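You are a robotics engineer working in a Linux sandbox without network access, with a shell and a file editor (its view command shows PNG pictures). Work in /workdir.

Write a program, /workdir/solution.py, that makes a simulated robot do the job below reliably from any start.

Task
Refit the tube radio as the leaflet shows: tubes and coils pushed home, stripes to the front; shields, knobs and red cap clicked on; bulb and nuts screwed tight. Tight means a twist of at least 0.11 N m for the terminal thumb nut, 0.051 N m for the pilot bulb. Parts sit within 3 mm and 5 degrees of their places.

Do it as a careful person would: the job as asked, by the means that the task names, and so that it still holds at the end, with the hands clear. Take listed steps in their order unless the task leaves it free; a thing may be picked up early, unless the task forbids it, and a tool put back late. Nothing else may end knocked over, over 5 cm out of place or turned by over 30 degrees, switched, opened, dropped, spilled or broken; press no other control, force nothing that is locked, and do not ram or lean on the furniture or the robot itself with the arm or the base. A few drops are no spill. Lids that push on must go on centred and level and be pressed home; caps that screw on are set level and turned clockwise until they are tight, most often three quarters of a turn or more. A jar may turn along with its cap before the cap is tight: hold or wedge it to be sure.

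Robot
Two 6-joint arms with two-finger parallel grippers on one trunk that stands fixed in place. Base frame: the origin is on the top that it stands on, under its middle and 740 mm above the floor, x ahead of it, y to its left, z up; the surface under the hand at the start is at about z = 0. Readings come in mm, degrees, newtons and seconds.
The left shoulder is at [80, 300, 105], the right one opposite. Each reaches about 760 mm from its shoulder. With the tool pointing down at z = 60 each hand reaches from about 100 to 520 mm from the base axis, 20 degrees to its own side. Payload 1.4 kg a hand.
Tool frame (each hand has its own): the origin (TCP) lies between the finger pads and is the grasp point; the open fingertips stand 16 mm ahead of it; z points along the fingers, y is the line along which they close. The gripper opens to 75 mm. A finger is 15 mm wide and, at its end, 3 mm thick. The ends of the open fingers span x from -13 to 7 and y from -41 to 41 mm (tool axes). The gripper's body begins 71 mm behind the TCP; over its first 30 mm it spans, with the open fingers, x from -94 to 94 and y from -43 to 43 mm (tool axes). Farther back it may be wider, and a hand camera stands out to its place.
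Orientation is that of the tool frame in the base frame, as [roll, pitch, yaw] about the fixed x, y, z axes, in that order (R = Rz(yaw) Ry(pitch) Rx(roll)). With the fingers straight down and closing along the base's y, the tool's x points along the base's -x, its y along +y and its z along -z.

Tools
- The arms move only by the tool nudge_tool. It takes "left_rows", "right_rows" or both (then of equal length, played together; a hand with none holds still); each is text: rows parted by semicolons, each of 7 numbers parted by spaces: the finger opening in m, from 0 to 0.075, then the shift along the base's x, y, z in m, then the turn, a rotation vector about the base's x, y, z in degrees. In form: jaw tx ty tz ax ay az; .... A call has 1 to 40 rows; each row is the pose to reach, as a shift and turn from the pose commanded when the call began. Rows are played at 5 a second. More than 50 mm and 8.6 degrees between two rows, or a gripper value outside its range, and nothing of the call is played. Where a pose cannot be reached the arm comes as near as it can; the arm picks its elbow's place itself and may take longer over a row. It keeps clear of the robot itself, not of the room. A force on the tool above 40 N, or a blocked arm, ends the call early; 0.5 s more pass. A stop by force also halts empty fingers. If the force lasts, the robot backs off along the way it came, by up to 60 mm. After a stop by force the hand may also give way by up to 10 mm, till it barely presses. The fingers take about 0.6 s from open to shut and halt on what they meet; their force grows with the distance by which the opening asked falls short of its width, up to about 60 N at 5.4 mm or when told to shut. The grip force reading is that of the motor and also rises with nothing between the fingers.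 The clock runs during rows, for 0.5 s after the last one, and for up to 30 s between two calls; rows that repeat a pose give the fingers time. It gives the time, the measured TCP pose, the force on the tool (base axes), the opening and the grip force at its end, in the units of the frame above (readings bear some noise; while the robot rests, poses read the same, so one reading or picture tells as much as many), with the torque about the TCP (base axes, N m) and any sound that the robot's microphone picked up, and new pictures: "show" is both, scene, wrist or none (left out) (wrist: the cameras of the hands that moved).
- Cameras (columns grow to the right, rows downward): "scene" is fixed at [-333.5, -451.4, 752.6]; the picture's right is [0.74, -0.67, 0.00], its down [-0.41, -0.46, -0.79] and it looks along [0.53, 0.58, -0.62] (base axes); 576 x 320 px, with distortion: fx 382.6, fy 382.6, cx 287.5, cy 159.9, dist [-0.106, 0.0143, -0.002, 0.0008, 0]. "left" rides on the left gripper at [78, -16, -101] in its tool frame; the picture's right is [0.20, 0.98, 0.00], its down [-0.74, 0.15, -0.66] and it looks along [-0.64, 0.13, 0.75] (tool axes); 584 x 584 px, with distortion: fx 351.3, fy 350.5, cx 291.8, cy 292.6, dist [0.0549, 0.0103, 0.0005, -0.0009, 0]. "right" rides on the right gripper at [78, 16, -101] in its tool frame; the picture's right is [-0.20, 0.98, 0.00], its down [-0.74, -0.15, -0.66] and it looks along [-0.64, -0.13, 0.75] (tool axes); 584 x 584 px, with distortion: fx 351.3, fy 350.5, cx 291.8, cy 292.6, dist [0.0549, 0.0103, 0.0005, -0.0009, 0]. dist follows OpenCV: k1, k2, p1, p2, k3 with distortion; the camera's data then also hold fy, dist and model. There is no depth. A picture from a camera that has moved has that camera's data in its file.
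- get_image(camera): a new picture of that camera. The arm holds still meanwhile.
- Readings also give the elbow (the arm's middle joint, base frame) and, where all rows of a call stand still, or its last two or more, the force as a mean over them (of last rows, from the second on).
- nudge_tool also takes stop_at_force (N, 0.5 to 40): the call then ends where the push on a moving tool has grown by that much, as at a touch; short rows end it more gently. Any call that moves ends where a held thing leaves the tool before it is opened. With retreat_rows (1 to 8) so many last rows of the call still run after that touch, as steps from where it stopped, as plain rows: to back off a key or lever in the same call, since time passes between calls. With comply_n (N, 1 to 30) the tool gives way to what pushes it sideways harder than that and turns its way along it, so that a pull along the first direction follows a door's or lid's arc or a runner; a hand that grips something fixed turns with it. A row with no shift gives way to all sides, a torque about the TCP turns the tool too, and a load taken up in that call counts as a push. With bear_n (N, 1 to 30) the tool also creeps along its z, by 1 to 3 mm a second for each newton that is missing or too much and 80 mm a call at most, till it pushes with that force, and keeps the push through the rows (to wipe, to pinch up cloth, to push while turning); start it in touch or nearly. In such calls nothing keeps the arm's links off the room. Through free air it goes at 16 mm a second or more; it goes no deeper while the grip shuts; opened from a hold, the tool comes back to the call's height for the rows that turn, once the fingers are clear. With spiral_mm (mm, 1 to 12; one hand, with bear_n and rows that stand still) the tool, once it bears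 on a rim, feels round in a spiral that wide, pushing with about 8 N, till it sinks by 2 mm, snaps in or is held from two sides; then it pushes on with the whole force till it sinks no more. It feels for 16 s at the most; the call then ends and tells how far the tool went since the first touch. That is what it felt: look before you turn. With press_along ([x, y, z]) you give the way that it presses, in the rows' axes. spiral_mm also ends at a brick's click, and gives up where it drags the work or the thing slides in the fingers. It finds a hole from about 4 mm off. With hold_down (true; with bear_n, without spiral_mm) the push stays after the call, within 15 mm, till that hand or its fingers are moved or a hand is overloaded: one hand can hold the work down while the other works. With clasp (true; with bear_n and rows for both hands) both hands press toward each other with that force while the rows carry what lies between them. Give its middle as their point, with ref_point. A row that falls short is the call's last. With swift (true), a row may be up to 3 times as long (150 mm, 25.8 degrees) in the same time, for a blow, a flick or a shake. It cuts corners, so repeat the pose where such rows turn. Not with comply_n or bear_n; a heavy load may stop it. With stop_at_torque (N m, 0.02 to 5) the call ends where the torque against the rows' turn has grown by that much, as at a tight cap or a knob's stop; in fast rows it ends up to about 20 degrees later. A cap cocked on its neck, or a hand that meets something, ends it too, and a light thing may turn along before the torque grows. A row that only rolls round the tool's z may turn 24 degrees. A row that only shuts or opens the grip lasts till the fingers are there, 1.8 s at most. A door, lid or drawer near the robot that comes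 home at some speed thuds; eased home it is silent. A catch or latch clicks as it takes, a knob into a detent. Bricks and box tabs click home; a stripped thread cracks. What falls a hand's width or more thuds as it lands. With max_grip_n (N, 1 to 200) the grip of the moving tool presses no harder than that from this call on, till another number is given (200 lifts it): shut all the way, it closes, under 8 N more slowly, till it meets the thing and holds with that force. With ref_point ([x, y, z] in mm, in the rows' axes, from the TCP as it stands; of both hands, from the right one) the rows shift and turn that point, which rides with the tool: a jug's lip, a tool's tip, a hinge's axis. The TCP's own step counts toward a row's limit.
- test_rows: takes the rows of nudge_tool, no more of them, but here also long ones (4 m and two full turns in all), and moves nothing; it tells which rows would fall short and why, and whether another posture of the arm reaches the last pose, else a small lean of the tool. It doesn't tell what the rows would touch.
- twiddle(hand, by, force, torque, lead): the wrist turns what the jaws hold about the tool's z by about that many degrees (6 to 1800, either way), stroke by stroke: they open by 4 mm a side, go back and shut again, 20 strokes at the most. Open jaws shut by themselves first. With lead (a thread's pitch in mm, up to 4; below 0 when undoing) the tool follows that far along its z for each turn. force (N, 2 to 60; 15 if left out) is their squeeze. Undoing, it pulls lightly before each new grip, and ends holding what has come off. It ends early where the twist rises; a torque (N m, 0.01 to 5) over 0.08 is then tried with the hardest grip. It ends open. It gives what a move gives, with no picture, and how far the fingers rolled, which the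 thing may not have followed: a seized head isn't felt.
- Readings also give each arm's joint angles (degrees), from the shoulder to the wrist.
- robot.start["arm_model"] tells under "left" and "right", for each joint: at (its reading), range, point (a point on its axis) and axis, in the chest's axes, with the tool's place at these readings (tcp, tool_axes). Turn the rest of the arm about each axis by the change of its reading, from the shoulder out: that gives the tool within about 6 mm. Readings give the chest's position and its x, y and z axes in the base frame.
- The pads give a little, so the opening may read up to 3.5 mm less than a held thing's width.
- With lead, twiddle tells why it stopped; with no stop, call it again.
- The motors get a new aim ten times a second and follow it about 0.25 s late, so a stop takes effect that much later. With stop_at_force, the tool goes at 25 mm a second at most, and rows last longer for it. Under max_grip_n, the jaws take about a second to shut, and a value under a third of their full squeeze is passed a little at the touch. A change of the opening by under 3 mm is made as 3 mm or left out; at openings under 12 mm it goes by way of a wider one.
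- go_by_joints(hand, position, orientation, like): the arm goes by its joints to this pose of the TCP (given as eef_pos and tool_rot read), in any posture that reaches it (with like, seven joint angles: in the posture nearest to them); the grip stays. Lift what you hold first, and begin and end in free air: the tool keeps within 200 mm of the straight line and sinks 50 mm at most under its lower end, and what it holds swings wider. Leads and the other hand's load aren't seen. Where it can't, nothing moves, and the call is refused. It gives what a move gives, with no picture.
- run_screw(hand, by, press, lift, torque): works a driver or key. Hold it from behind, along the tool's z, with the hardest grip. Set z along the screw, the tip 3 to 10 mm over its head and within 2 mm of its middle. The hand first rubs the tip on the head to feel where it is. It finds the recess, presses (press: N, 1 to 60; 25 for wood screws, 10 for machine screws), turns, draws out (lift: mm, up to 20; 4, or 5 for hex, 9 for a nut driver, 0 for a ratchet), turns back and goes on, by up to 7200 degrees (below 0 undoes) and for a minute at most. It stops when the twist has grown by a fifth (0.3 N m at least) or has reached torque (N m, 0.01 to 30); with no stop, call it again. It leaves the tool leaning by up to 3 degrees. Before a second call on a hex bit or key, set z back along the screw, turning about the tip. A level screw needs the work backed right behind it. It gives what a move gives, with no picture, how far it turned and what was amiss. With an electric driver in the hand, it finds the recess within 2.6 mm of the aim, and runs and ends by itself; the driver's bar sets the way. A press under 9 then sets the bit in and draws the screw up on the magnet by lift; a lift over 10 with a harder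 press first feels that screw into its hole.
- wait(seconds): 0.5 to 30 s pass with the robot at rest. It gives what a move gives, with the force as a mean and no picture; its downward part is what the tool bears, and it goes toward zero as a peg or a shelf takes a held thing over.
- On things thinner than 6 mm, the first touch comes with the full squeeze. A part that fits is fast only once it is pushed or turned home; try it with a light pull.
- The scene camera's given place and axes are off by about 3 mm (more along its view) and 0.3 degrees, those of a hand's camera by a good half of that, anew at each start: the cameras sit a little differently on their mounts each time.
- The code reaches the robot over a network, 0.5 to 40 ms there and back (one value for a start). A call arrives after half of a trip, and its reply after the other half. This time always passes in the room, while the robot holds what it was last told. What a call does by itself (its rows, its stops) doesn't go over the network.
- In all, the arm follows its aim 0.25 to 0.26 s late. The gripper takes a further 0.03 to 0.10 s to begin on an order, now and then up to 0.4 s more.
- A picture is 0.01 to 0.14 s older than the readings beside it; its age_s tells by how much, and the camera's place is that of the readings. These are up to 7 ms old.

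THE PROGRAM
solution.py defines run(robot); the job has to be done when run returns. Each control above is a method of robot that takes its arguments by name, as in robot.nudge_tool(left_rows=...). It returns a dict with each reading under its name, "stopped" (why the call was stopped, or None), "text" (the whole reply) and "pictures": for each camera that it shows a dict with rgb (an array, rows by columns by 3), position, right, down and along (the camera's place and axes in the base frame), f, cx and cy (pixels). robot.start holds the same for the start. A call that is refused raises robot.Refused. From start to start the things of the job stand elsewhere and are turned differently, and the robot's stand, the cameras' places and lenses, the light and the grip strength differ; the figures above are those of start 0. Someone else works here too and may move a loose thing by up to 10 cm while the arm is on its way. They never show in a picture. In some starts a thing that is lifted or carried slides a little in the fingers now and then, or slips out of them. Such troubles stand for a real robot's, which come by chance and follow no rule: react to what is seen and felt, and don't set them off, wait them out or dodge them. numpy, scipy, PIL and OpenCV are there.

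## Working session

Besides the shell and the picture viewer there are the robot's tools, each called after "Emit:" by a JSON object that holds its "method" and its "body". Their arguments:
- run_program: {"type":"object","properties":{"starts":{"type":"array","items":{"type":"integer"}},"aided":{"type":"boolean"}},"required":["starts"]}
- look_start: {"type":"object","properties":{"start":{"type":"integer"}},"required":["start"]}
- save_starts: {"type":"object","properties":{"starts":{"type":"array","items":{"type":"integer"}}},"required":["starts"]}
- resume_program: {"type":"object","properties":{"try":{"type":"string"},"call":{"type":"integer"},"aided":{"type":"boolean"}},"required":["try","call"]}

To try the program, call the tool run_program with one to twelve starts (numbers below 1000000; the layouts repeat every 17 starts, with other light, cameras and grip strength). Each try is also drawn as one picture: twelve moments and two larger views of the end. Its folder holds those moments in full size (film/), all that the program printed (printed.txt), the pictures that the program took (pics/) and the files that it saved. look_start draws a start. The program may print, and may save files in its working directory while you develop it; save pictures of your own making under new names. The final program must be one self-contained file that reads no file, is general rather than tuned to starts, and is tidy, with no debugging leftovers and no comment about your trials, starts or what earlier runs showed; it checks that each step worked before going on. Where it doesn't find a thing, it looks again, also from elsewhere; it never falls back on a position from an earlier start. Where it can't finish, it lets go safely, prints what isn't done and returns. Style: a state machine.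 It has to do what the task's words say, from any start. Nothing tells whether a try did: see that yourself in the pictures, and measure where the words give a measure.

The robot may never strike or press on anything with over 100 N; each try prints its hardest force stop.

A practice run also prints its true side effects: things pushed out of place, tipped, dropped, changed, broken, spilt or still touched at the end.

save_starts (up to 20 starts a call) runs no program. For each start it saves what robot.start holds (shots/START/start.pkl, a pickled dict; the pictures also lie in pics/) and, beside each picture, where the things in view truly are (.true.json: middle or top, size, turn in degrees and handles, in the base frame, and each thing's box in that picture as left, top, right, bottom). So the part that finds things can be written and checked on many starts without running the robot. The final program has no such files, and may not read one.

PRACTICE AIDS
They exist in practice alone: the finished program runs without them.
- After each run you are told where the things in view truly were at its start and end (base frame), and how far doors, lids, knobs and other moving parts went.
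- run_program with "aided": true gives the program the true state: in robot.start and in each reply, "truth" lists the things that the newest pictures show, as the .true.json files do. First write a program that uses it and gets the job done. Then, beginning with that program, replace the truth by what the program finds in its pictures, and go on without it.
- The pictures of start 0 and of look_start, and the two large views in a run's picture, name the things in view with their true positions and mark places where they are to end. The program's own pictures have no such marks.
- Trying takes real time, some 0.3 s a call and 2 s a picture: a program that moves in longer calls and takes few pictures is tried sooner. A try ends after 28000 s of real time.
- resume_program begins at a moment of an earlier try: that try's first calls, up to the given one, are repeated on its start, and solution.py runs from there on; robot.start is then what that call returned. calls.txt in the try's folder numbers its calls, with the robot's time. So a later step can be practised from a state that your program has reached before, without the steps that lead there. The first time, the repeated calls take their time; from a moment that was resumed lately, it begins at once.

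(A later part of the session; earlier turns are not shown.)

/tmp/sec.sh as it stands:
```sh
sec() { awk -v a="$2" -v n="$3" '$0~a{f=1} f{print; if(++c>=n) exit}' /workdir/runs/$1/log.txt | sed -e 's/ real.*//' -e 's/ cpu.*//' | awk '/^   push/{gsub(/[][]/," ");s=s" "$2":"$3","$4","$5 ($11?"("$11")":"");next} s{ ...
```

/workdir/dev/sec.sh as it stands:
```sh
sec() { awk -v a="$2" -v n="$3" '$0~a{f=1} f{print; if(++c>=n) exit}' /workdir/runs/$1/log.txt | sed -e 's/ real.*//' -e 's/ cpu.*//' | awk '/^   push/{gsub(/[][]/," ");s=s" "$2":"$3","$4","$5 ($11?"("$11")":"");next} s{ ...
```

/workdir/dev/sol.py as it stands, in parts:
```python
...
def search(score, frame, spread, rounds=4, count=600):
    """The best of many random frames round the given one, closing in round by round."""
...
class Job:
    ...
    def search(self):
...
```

```bash
cd /workdir; grep -l spiral_mm dev/*.py; grep -n "spiral_mm" dev/ex*.py dev/exlib.py dev/mech.py | cut -c1-220 | head; cat > dev/ins.py <<'EOF'
import re,glob,sys,collections
R=collections.defaultdict(list)
for f in sorted(glob.glob(f'/workdir/runs/{sys.argv[1]}*/log.txt')):
    t=open(f).read()
    for m in re.finditer(r'MOVE (\w+ \w+) \d+ cost \S+ (\w+) pitch (\S+).*?True.*?\n(.*?)(?=^MOVE|^DONE|\Z)',t,re.S|re.M):
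        s=re.search(r' INSERT.*?(?= FASTEN| CHECK|TROUBLE)',m[4],re.S)
        if s: R[m[1].split()[-1]].append(f"{len(re.findall('push 5',s[0]))}"+('!' if 'TROUBLE insert' in m[4] else '')+(f'(p{m[3]})' if len(re.findall('push 5',s[0]))>2 else ''))
for k,v in R.items(): print(k,' '.join(v))
EOF
python dev/ins.py 024; grep -h -B1 "spiral\|felt" runs/00[5-9]*/printed.txt runs/01[0-2]*/printed.txt runs/0*/log.txt 2>/dev/null | head -12 | cut -c1-250
```

```text
dev/ex9.py
dev/ex9.py:9:                A.send([A.aim]*2, bear_n=8, spiral_mm=4, press_along=[0, 0, -1]); zs = [twist_between(T, A.tool), {k: v for k, v in A.reply.items() if not k.startswith(STD) and v}]
nut 1 1 3(p0) 1 1 1 1 1 1 1 1 1 1 1 3(p0) 1 1 1
bulb 8!(p75) 3(p75) 8!(p-48) 2 1 1 1 8(p60) 6(p-42) 1 1
cap 1 1 1 1 1 1 1
knob 1 1 1 1 3(p24) 1 1 1 1 1 1 1 3(p12) 1 1 2 1 8!(p18) 2 8!(p30) 2 1
coil 1 1 1 1 1 3(p12) 1 1 1 1 1 1 1 1 2 1 1
tube 1 1 1 1 1 1 1 1 3(p24) 1 1 1 1 1 1 1 1 1 1
shield 1 1 2 1 1 1 1 8!(p-60) 1 1
```

```bash
cd /workdir; cat dev/ex9.py | cut -c1-260; grep -l "spiral_mm" runs/*/solution.py; . dev/sec.sh; sec 024_start59 "MOVE small knob 1465" 50 | tail -44 | grep -v meas | cut -c1-120;  sec 024_start59 "MOVE tube shield 2303" 30 | cut -c1-120; grep "  plate" runs/024_start59/log.txt | sed -n '14,42p' | cut -c9- | tr '\n' ' '
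```

```text
def tests(A, T, name, entry, foot):
    S = shifted(T, [0, 0, entry+4]); A.glide(S, 40); A.settle(S); pic(A)
    for m in ('A', 'C', 'B'):
        for i in range(5):
            d = ring(2.2, 0, i*72+10)
            A.glide(shifted(S, d+[0, 0, 6])); A.glide(shifted(S, d)); A.settle(shifted(S, d), within=1); D = shifted(T, d+[0, 0, entry-4]); A.glide(D); b = twist_between(T, A.tool)[:3]
            p = D[:3, 3]-[0, 0, foot]; zs = []; t0 = A.reply['clock']; aim = A.aim
            if m == 'B':
                A.send([A.aim]*2, bear_n=8, spiral_mm=4, press_along=[0, 0, -1]); zs = [twist_between(T, A.tool), {k: v for k, v in A.reply.items() if not k.startswith(STD) and v}]
                A.send([shifted(A.aim, [0, 0, z]) for z in (8, 16, 24)]); A.aim = A.read_pose; A.trim = np.zeros(3); A.glide(S); A.settle(S)
            else:
                for r0, r1 in ((0, 2), (2, 4), (4, 6)):
                    rows = []
                    for k in range(18):
                        u = ring(r0+(r1-r0)*(k+1)/18, 0, k*40)
                        rows.append(A.aim_for(spun(shifted(D, u), (3*(-1)**(k//2)) if m == 'C' else 0), u*.15, p))
                    A.send(rows); zs.append(twist_between(T, A.tool)[:3])
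                A.glide(D)
            pr(name, m, b, '->', *zs, round(A.reply['clock']-t0))
    A.glide(S); A.settle(S, within=.4); A.glide(shifted(T, [0, 0, entry-5])); pic(A)
def run(robot):
    L, R = arms(robot); C = np.array([275, 110, 50.])
    L.glide(shifted(L.tool, [-40, 0, 40])); go(L, tl([200, 330, 200], 0, 25))
    pr('KNOB'); go(R, tl([282, -182, 120], 90, 0)); pick(R, tl([280, -182, 19], 100, 0), 45, 35, 110)
    T = tl(C+[-70, -88, 3+19], 60, 0); go(R, shifted(T, [0, 0, 55])); tests(R, T, 'knob', 13, 19); shove(R, T, [6, 9, 12, 16, 20, 25]); leave(R, 45, 70); tru(R, 'small')
    go(R, tl([250, -250, 160], 0, 20))
    pr('SLIM'); pick(L, tl([268, 405, 74], -27, 30), 50, 60, 120)
    T = tl(C+[-4, 70, 54], -20, 30); go(L, shifted(T, [0, 0, 90])); tests(L, T, 'slim', 13.5, 68); shove(L, T, [6, 9, 12, 16, 20, 25]); leave(L, 50, 90); tru(L, 'slim')
    pr('POWER'); pick(L, tl([334, 362, 82], -27, 30), 62, 80, 140)
    T = tl(C+[64, 130, 62], -20, 30); go(L, shifted(T, [0, 0, 110])); tests(L, T, 'power', 13.5, 76); shove(L, T, [6, 9, 12, 16, 20, 25, 30]); leave(L, 62, 90); tru(L, 'power')
runs/011_start1/solution.py
MOVE small knob 1465 cost 3.7 right pitch 30 [507.6 -213.4 10.1] -> [266. 214. 53.] True
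 PICK  1465.1
  refit 147 [1. 1.1 0. 0. 0. 0.] 0.78 False T[-1.6 0.2 -0.1] y19/-90 t0/0
  refit 148 [-0.3 -0.1 0.2 0. 0. 0.] 0.53 False T[-1.3 0.4 -0.3] y19/-90 t0/0
  close [0.5 0. -0.7 0.2 0. 0.4] 23.4 trim [-1.2 -1.2 -2.]
 INSERT  1480.6
  line [0.7 -1.1 -0.8] trim [0.1 0.6 3.1] 1502
   push 5:-3.2,0.5,10.9 8:-3.2,0.1,10. 11:-3.4,-0.5,9.2 14:-4.1,-1.7,8.2 3:-2.2,0.6,11. 1:-1.9,0.4,12.5
  line [0.3 -0.1 -0.4] trim [1.2 0. 4.5] 1525
  feel 1 [1.6 0.4 14.3]
   push 5:0.5,-3.4,11.1 8:-0.5,-3.6,10.1 11:-1.4,-4.,9.3 14:-1.9,-4.9,8.2 3:-0.3,-2.8,11. 1:0.,-2.7,11.5
  line [-0.2 0.3 -0.3] trim [-1. 1.7 4.6] 1552
  feel 2 [1.5 2.4 14.3]
   push 5:0.3,-0.5,11. 8:-1.,-0.6,10.5 11:-1.4,-1.2,9. 14:-2.8,-2.2,8. 3:-0.4,-0.3,11. 1:-0.3,-0.7,12.2
  line [0. 0.1 -0.2] trim [-1. 1.7 4.6] 1577
   push 5:-1.5,-0.5,11.3 8:-1.7,-1.,10.4 11:-2.3,-1.5,9.2 14:-2.8,-2.8,8.3 3:-1.4,-0.5,11.3 1:-1.2,-0.8,11.7
  line [-0.3 -0.2 -0.8] trim [1.5 0.2 4.5] 1604
MOVE tube shield 2303 cost 7.2 right pitch 54 [485.1 -89. 19.7] -> [332. 242. 50.] True
 PICK  2303.2
  refit 231 [-0.8 -1.5 0. 0. -0. 1.5] 0.40 False T[-1.4 0.5 0.3] y86/179 t90/90
  refit 232 [-0.2 -0.1 0.1 0. -0. -0.2] 0.36 False T[-1.1 0.6 0.2] y86/178 t90/90
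  close [0.1 0. 0.6 0.4 0.1 0.3] 39.0 trim [-1. -1.2 -0.5]
  meas 233 [1. 0.7 4.6 -0.3 0.8 0.3] 0.61/80 T[-0.1 -2.8 3.7] y1/14 t90/91 SLIP
 INSERT  2323.1
  meas 234 [-0.3 -0.4 -0.9 0. 0.4 0.] 0.65/86 T[-3.4 -3.4 2.9] y-132/-40 t1/1 
  line [-0.9 0.1 0.2] trim [-0.4 1.7 6.7] 2335
  meas 235 [0.1 -0.1 -0. 0.1 0.1 -0.2] 0.60/79 T[-4.1 -2.3 2.7] y-132/-40 t1/1 
  line [0.3 0.2 -0.5] trim [-0.4 1.7 6.7] 2340
   push 5:-1.8,-1.4,2.2 8:-2.,-2.,0.9 11:-3.,-3.7,-1.7 14:-3.5,-4.3,-3. 3:-0.8,-1.6,2.4 1:-1.1,-0.7,3.6
  meas 236 [-0. -0.1 0. 0.1 -0. -0.1] 0.62/81 T[-3.2 -2.5 2.6] y-132/-40 t1/1 
  line [0.2 -0.3 0.7] trim [0.1 2. 3.8] 2366
  feel 1 [0.1 0.7 4.2]
   push 5:-1.4,-0.3,2.2 8:-1.1,-0.9,1.1 11:-2.4,-2.8,-1.8 14:-3.2,-3.1,-2.9 3:-1.1,0.1,2.6 1:-1.1,-0.2,4.
  meas 237 [-0.2 -0.2 0.1 0.1 -0.2 -0.1] 0.63/82 T[-4. -2.8 3.] y-132/-40 t2/0 
[-0.1 -0.1 -0.3 0. 0. 0.] [-1.2 0.5 -0.2 0.1 0.1 0.1] [-0.4 0. -0.2 0.1 0.1 0.1] [-0.2 -0. -0.2 0. 0. 0.] [-0.7 -0.1 -0.5 0. 0. 0.1] [-0.2 -0.2 -0.1 0.1 -0. -0.] [-0.3 -0.3 -0.2 -0. -0.1 0.] [-0.6 -0.5 -0.1 0. 0. 0.] [-0.4 -0.6 -0.3 0. 0. 0.] [-0.4 -0.6 -0.2 0.1 0. 0.1] [-0.2 -0.8 -0.1 0. 0.1 0.1] [-1.7 0.1 -0.3 0. 0.1 0.2] [-0.4 -0.4 -0.2 -0. 0.1 0.1] [-0.3 -0.5 -0. -0. 0.1 0.] [-0.3 -0.5 -0.4 0. -0. -0.2] [-0.8 -0.4 -0.1 -0. 0.1 0.1] [-0.6 -0.8 0. -0. 0. 0.1] [-0.1 -0.7 -0. 0. -0.1 0.] [0. -0.8 -0.1 0.1 -0.1 -0.] [0.8 -0.9 -0.1 -0. 0. -0.3] [0.9 -0.9 0. -0.1 -0. -0.3] [-0.6 -0.2 0.1 0. 0.1 -0.2] [-0.6 -0.2 0.3 -0. 0. -0.1] [-0.4 -0.9 0.2 0. 0.1 -0.2] [0.2 -0.5 -0.3 -0. -0. -0.] [0.1 -0.5 -0.3 -0. 0. 0.] [-0.5 -0.9 0.4 -0.1 0.1 -0.2] [-0.3 0. 0.4 -0.1 0.1 0.] [0.6 0.7 0.2 0.1 0.1 0.1] 
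```

```bash
cd /workdir; ls runs/011_start1; grep -E "^(knob|slim|power) [AB]" runs/011_start1/log.txt | cut -c1-260 | head -30
```

```text
calls.txt
film.png
log.pkl
log.txt
printed.txt
solution.py
knob A [ 1.6  1.  12.8] -> [ 2.7 -0.8 12.5] [ 3.9 -3.  12.6] [ 2.  -2.9  7.6] 13
knob A [ 0.3  3.3 12.6] -> [ 0.6  2.8 12.6] [ 3.6 -1.4 12.5] [ 2.6 -2.4 10.3] 14
knob A [-1.7  1.3 12.8] -> [-1.5 -0.7 12.8] [-0.  -1.1 10.3] [ 0.7 -1.9 10.4] 14
knob A [-1.7 -2.5 12.5] -> [-1.1 -3.7 12.6] [ 0.2 -1.6  8.5] [ 0.7 -2.5  8.6] 14
knob A [ 0.9 -1.3 12.6] -> [ 2.3 -5.3 12.7] [ 1.9 -3.  11.3] [ 1.  -3.   8.1] 13
knob B [ 2.3  0.8 12.5] -> [ 2.6  1.3 11.3  0.1  0.2 -0.8] {'the right tool went since the first touch': [0.2, 0.4, -0.1]} 21
knob B [ 0.   2.3 12.4] -> [ 0.3  2.6 11.   0.1 -0.6 -0.4] {'the right tool went since the first touch': [0.0, 0.2, -0.1]} 24
knob B [-2.6  1.6 12.6] -> [-2.6  2.  11.4 -0.4  0.1 -0.6] {'the right tool went since the first touch': [0.1, 0.3, 0.0]} 24
knob B [-2.4 -0.9 12.3] -> [-2.3 -0.5 11.1 -0.7  0.2 -0.3] {'the right tool went since the first touch': [0.0, 0.2, 0.0]} 23
knob B [ 0.3 -2.2 12.6] -> [ 0.3 -1.7 11.  -1.2  0.5 -0.1] {'the right tool went since the first touch': [0.0, 0.3, 0.0]} 24
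slim A [ 1.7  0.4 13. ] -> [ 4.9 -0.9 13.1] [ 4.3 -2.1 12.8] [ 2.1  1.  10.4] 14
slim A [-0.2  1.3 11.1] -> [ 0.2  1.  10.9] [ 1.1  1.1 11.1] [ 1.9  0.9 10.9] 14
slim A [-0.2  0.4 11.2] -> [ 0.3  0.8 11.1] [ 0.   0.1 11. ] [ 1.9  0.1 12.3] 14
slim A [-1.  -4.4 13.1] -> [ 0.8 -5.9 13. ] [ 0.5 -1.9 12. ] [ 2.4 -6.2 13.1] 14
slim A [ 1.3 -1.9 12.8] -> [ 0.7 -0.6 11.2] [ 1.1 -0.5 11.4] [ 3.4 -4.9 13.2] 14
slim B [ 2.1  0.4 11.3] -> [ 2.7 -0.2  6.3 -0.5 -0.3  2.7] {'stopped': 'stopped in row 2 (left hand): it sank and bears again, or is held from two sides; the commanded pose is now the measured one', 'the left tool went since the first touch': [0.8, -0.5, -5.2]
slim B [ 2.7  1.2 12.6] -> [ 2.2  0.5  9.  -1.5 -1.4  0.8] {'the left tool went since the first touch': [0.1, 0.1, -0.7]} 24
slim B [-0.2  0.  13.2] -> [ 2.5 -1.1  6.  -0.4 -2.9  3.2] {'stopped': 'stopped in row 2 (left hand): it sank and bears again, or is held from two sides; the commanded pose is now the measured one', 'the left tool went since the first touch': [0.3, -0.3, -5.7]
slim B [ 0.1 -2.  13.2] -> [ 2.6 -3.7  9.2 -2.7 -4.9 -0.6] {'the left tool went since the first touch': [0.0, 0.0, -0.3]} 22
slim B [ 2.2 -2.5 13. ] -> [ 0.4 -3.   9.4 -3.6 -3.8 -0.6] {'the left tool went since the first touch': [0.0, -0.2, -0.2]} 24
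power A [ 1.9  0.8 12.7] -> [ 1.   0.2 10.3] [ 1.6 -1.3  9.6] [ 1.8 -1.   9.6] 14
power A [ 1.6  2.5 12.6] -> [ 5.5  1.7 12.9] [ 7.4 -1.3 12.9] [ 1.9 -0.9  9.1] 14
power A [ 0.6  0.9 12. ] -> [ 0.6  0.7 10. ] [ 0.6 -0.6 11.7] [ 8.1 -6.4 13.3] 14
power A [ 0.  -1.3 11.3] -> [ 0.3 -1.8 10.2] [ 0.7 -1.8 10.3] [ 1.8 -3.3 12.4] 14
power A [ 0.5 -1.  10.5] -> [ 0.9 -1.1  9.4] [ 1.4 -1.5  9.5] [ 1.4 -2.5  9. ] 14
power B [ 4.7  0.7 12.8] -> [ 4.3  1.2 10.1 -1.9 -7.  -0.7] {'the left tool went since the first touch': [0.2, 0.0, -0.8]} 23
power B [ 1.3  1.2 13.3] -> [-0.2  0.3 11.  -1.  -5.4  0.1] {'the left tool went since the first touch': [0.0, -0.1, -0.2]} 24
power B [-5.8  0.9 13.1] -> [-7.5 -0.2 10.9 -1.  -4.5 -0.4] {'the left tool went since the first touch': [0.2, 0.0, -0.2]} 24
power B [-2.3 -2.4 11.8] -> [-4.1 -2.  10.  -2.8 -3.5 -0.6] {'the left tool went since the first touch': [-0.2, 0.8, -0.1]} 24
power B [ 1.7 -1.8 12.7] -> [ 0.2 -3.4 11.2 -0.5 -6.6 -0.8] {'the left tool went since the first touch': [0.1, 0.0, 0.5]} 24
```

```bash
cd /workdir; . dev/sec.sh; sec 024_start52 "MOVE blue coil" 24| cut -c1-130; sec 024_start52 "MOVE yellow coil" 24 | cut -c1-230; sec 024_start57 "MOVE tube shield 1982" 48 | grep -v refused | tail -16 | cut -c1-200; grep -h "heard" runs/024*/log.txt | sort | uniq -c
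```

```text
MOVE blue coil 1715 cost 0.5 right pitch 12 [382.4 -126.9 41.] -> [296. -40. 50.] True
 PICK  1714.9
  refit 176 [0.3 0.2 0. 0. 0. -4.9] 0.68 True T[0.3 -0.3 0.] y-91/-96 t0/0
  refit 177 [-0.2 -0.2 -0.2 0. 0. -0.6] 0.60 True T[0.6 -0.2 0.2] y-91/-96 t0/0
  close [-0.4 -0. -0. 0.2 0. 0.7] 33.6 trim [0.1 -1.8 -2.8]
  meas 178 [-0.7 -0.3 -0.7 -1.3 0.3 -6.8] 0.73/135 T[-0.6 -0.3 0.8] y-91/-90 t1/1 SLIP
 INSERT  1730.6
  meas 179 [3.5 2.5 2.5 -1.3 3.9 2.1] 0.63/121 T[-1. 0. 2.] y-92/-92 t5/4 SLIP
  meas 180 [0.1 0.3 -0.1 -0.8 0. -0.8] 0.60/117 T[-0.8 0.1 1.3] y-91/-89 t1/1 
  line [0. 0.4 -0.5] trim [1.4 -0.7 0.7] 1749
   push 5:-0.1,-0.1,8.8
 FASTEN  1752.0
   push 8:-1.1,-0.3,3.9
  heard snap
   push 12:-2.1,0.1,-2.7(snap) 3:0.8,0.3,-2.4(snap) 1:0.9,-0.2,-1.8(snap)
 CHECK  1761.3
  gauge 181 0.1 T[0. 0. 0.] y-91/-90 t0/0
DONE 8 blue coil 1762 True T[0. 0. 0.] y-91/-90 t0/0
 CHOOSE s21 1762.1
 INSPECT  1762.1
MOVE yellow coil 1872 cost 8.3 right pitch -54 [503.3 -295.6 16.6] -> [80. -120. 14.] False
 PICK  1872.2
  refit 197 [-1.6 1.7 0. -0. -0. 2.8] 0.61 False T[1.5 -1. 0.4] y-89/-157 t89/88
  refit 198 [-0.2 0.4 -0.6 -0. 0. 0.8] 0.45 False T[1.6 -1.1 1.] y-89/-156 t89/88
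  close [1. 0. 0.4 -0. 0. 0.] 34.4 trim [0.1 -1.3 -1.8]
  meas 199 [-3.1 0. 1.6 -0.2 -2.9 -0.4] 0.69/123 T[-1.4 -0.3 1.4] y-86/-177 t88/90 SLIP
 SET_DOWN  1889.9
  STOP right stopped in row 3 (right hand): the held thing left the tool; the commanded pose is now the measured one [4. 0.8 26.5 -59.6 11.2 -17.8] [0.5 -0.5 -0.3]
TROUBLE set_down yellow coil Trouble('stopped in row 3 (right hand): the held thing left the tool; the commanded pose is now the measured one')
 RECOVER  1891.9
   look [492.8 -240. 20.] (200, 'right', '[-36. -68.7 269.5]')
   look [492.8 -240. 20.] (201, 'right', '[2.3 48.1 274.1]')
  stock +yelcoi61![533. -138. 17.] -yelcoi62![501. -297. 49.] missing []
 SEARCH  1899.5
 CHOOSE s26 1899.5
 INSPECT  1899.5
   look [532.9 -137.7 16.6] (202, 'right', '[20.7 -44.8 208.6]')
   look [532.9 -137.7 16.6] (203, 'right', '[2.8 40. 166.1]')
  stock +yelcoi69![534. -138. 17.] -yelcoi61![533. -138. 17.] missing []
  insp 203 0.61 (0.69, '[1.4 -0.4 0.]', 'T[-0.3 0.1 0.4] y-177/72 t89/88')
   look [544.7 -141.6 16.2] (204, 'right', '[-196.8 -5.1 70.6]')
   look [544.7 -141.6 16.2] (205, 'right', '[-145. -138. 57.9]')
  stripe 205 False T[-0.3 0.1 0.4] y-177/-108 t89/88
 PLAN s27 1916.5
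 RECOVER  2030.0
 CHECK  2032.0
  gauge 236 0.0 T[0. 0. 0.] y-175/-90 t0/0
 PLAN s42 2032.8
MOVE tube shield 2033 cost 0.2 right pitch 12 [332. -282. 91.] -> [332. -282. 50.] True
 PICK  2032.8
TROUBLE pick tube shield NoWay('there is no free way for the arm')
 RECOVER  2032.8
 CHECK  2034.0
  gauge 237 3.0 T[0. 0. 0.] y-175/-90 t0/0
 PLAN s43 2034.7
MOVE tube shield 2035 cost 0.2 right pitch 12 [332. -282. 94.] -> [332. -282. 53.] True
 PICK  2034.7
TROUBLE pick tube shield NoWay('there is no free way for the arm')
 RECOVER  2034.7
 CHECK  2035.9
     72   heard snap
```

```bash
cd /workdir; wc -l src/*; ls dev | head -100; ls runs | tail -30; df -h /workdir | tail -1
```

```text
    19 src/00_head.py
    87 src/10_geometry.py
   152 src/20_kinematics.py
    43 src/25_contours.py
   187 src/30_things.py
    96 src/35_room.py
   157 src/40_vision.py
    70 src/42_plate.py
   223 src/44_finding.py
   227 src/60_arm.py
   209 src/65_bench.py
   121 src/70_planning.py
   259 src/80_handling.py
   204 src/90_job.py
  2054 total
CAL.pkl
LAY.pkl
O.pkl
R.pkl
aid.py
an1.py
an2.py
ba.py
ba2.py
build.py
cal.py
cal2.py
dat.py
ed.py
ex1.py
ex10.py
ex11.py
ex12.py
ex13.py
ex14.py
ex15.py
ex16.py
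ex2.py
ex3.py
ex4.py
ex5.py
ex6.py
ex7.py
ex8.py
ex9.py
exlib.py
fake.py
hook.py
hook2.py
hook3.py
ins.py
kin.py
kin0.py
kk.py
lay.py
mech.py
ml.py
mont.py
off.py
off1.py
p1.py
p2.py
q.py
q2.py
q3.py
q4.py
q5.py
q6.py
q7.py
q8.py
rect.py
rect2.py
s1.py
s2.py
s3.py
s4.py
sec.sh
sol.py
t1.py
t10.py
t11.py
t12.py
t2.py
t3.py
t4.py
t5.py
t6.py
t7.py
t8.py
t9.py
v1.py
v2.py
015_start40
015_start43
015_start44
015_start45
015_start46
015_start47
015_start48
015_start49
015_start50
016_start18
017_start18
017_start19
017_start22
017_start25
018_start19
019_start19
020_start18
021_start22
022_start22
024_start51
024_start52
024_start53
024_start54
024_start55
024_start56
024_start57
024_start58
024_start59
025_start55
025_start57
/dev/vda        252G  2.3G   79G   3% /
```

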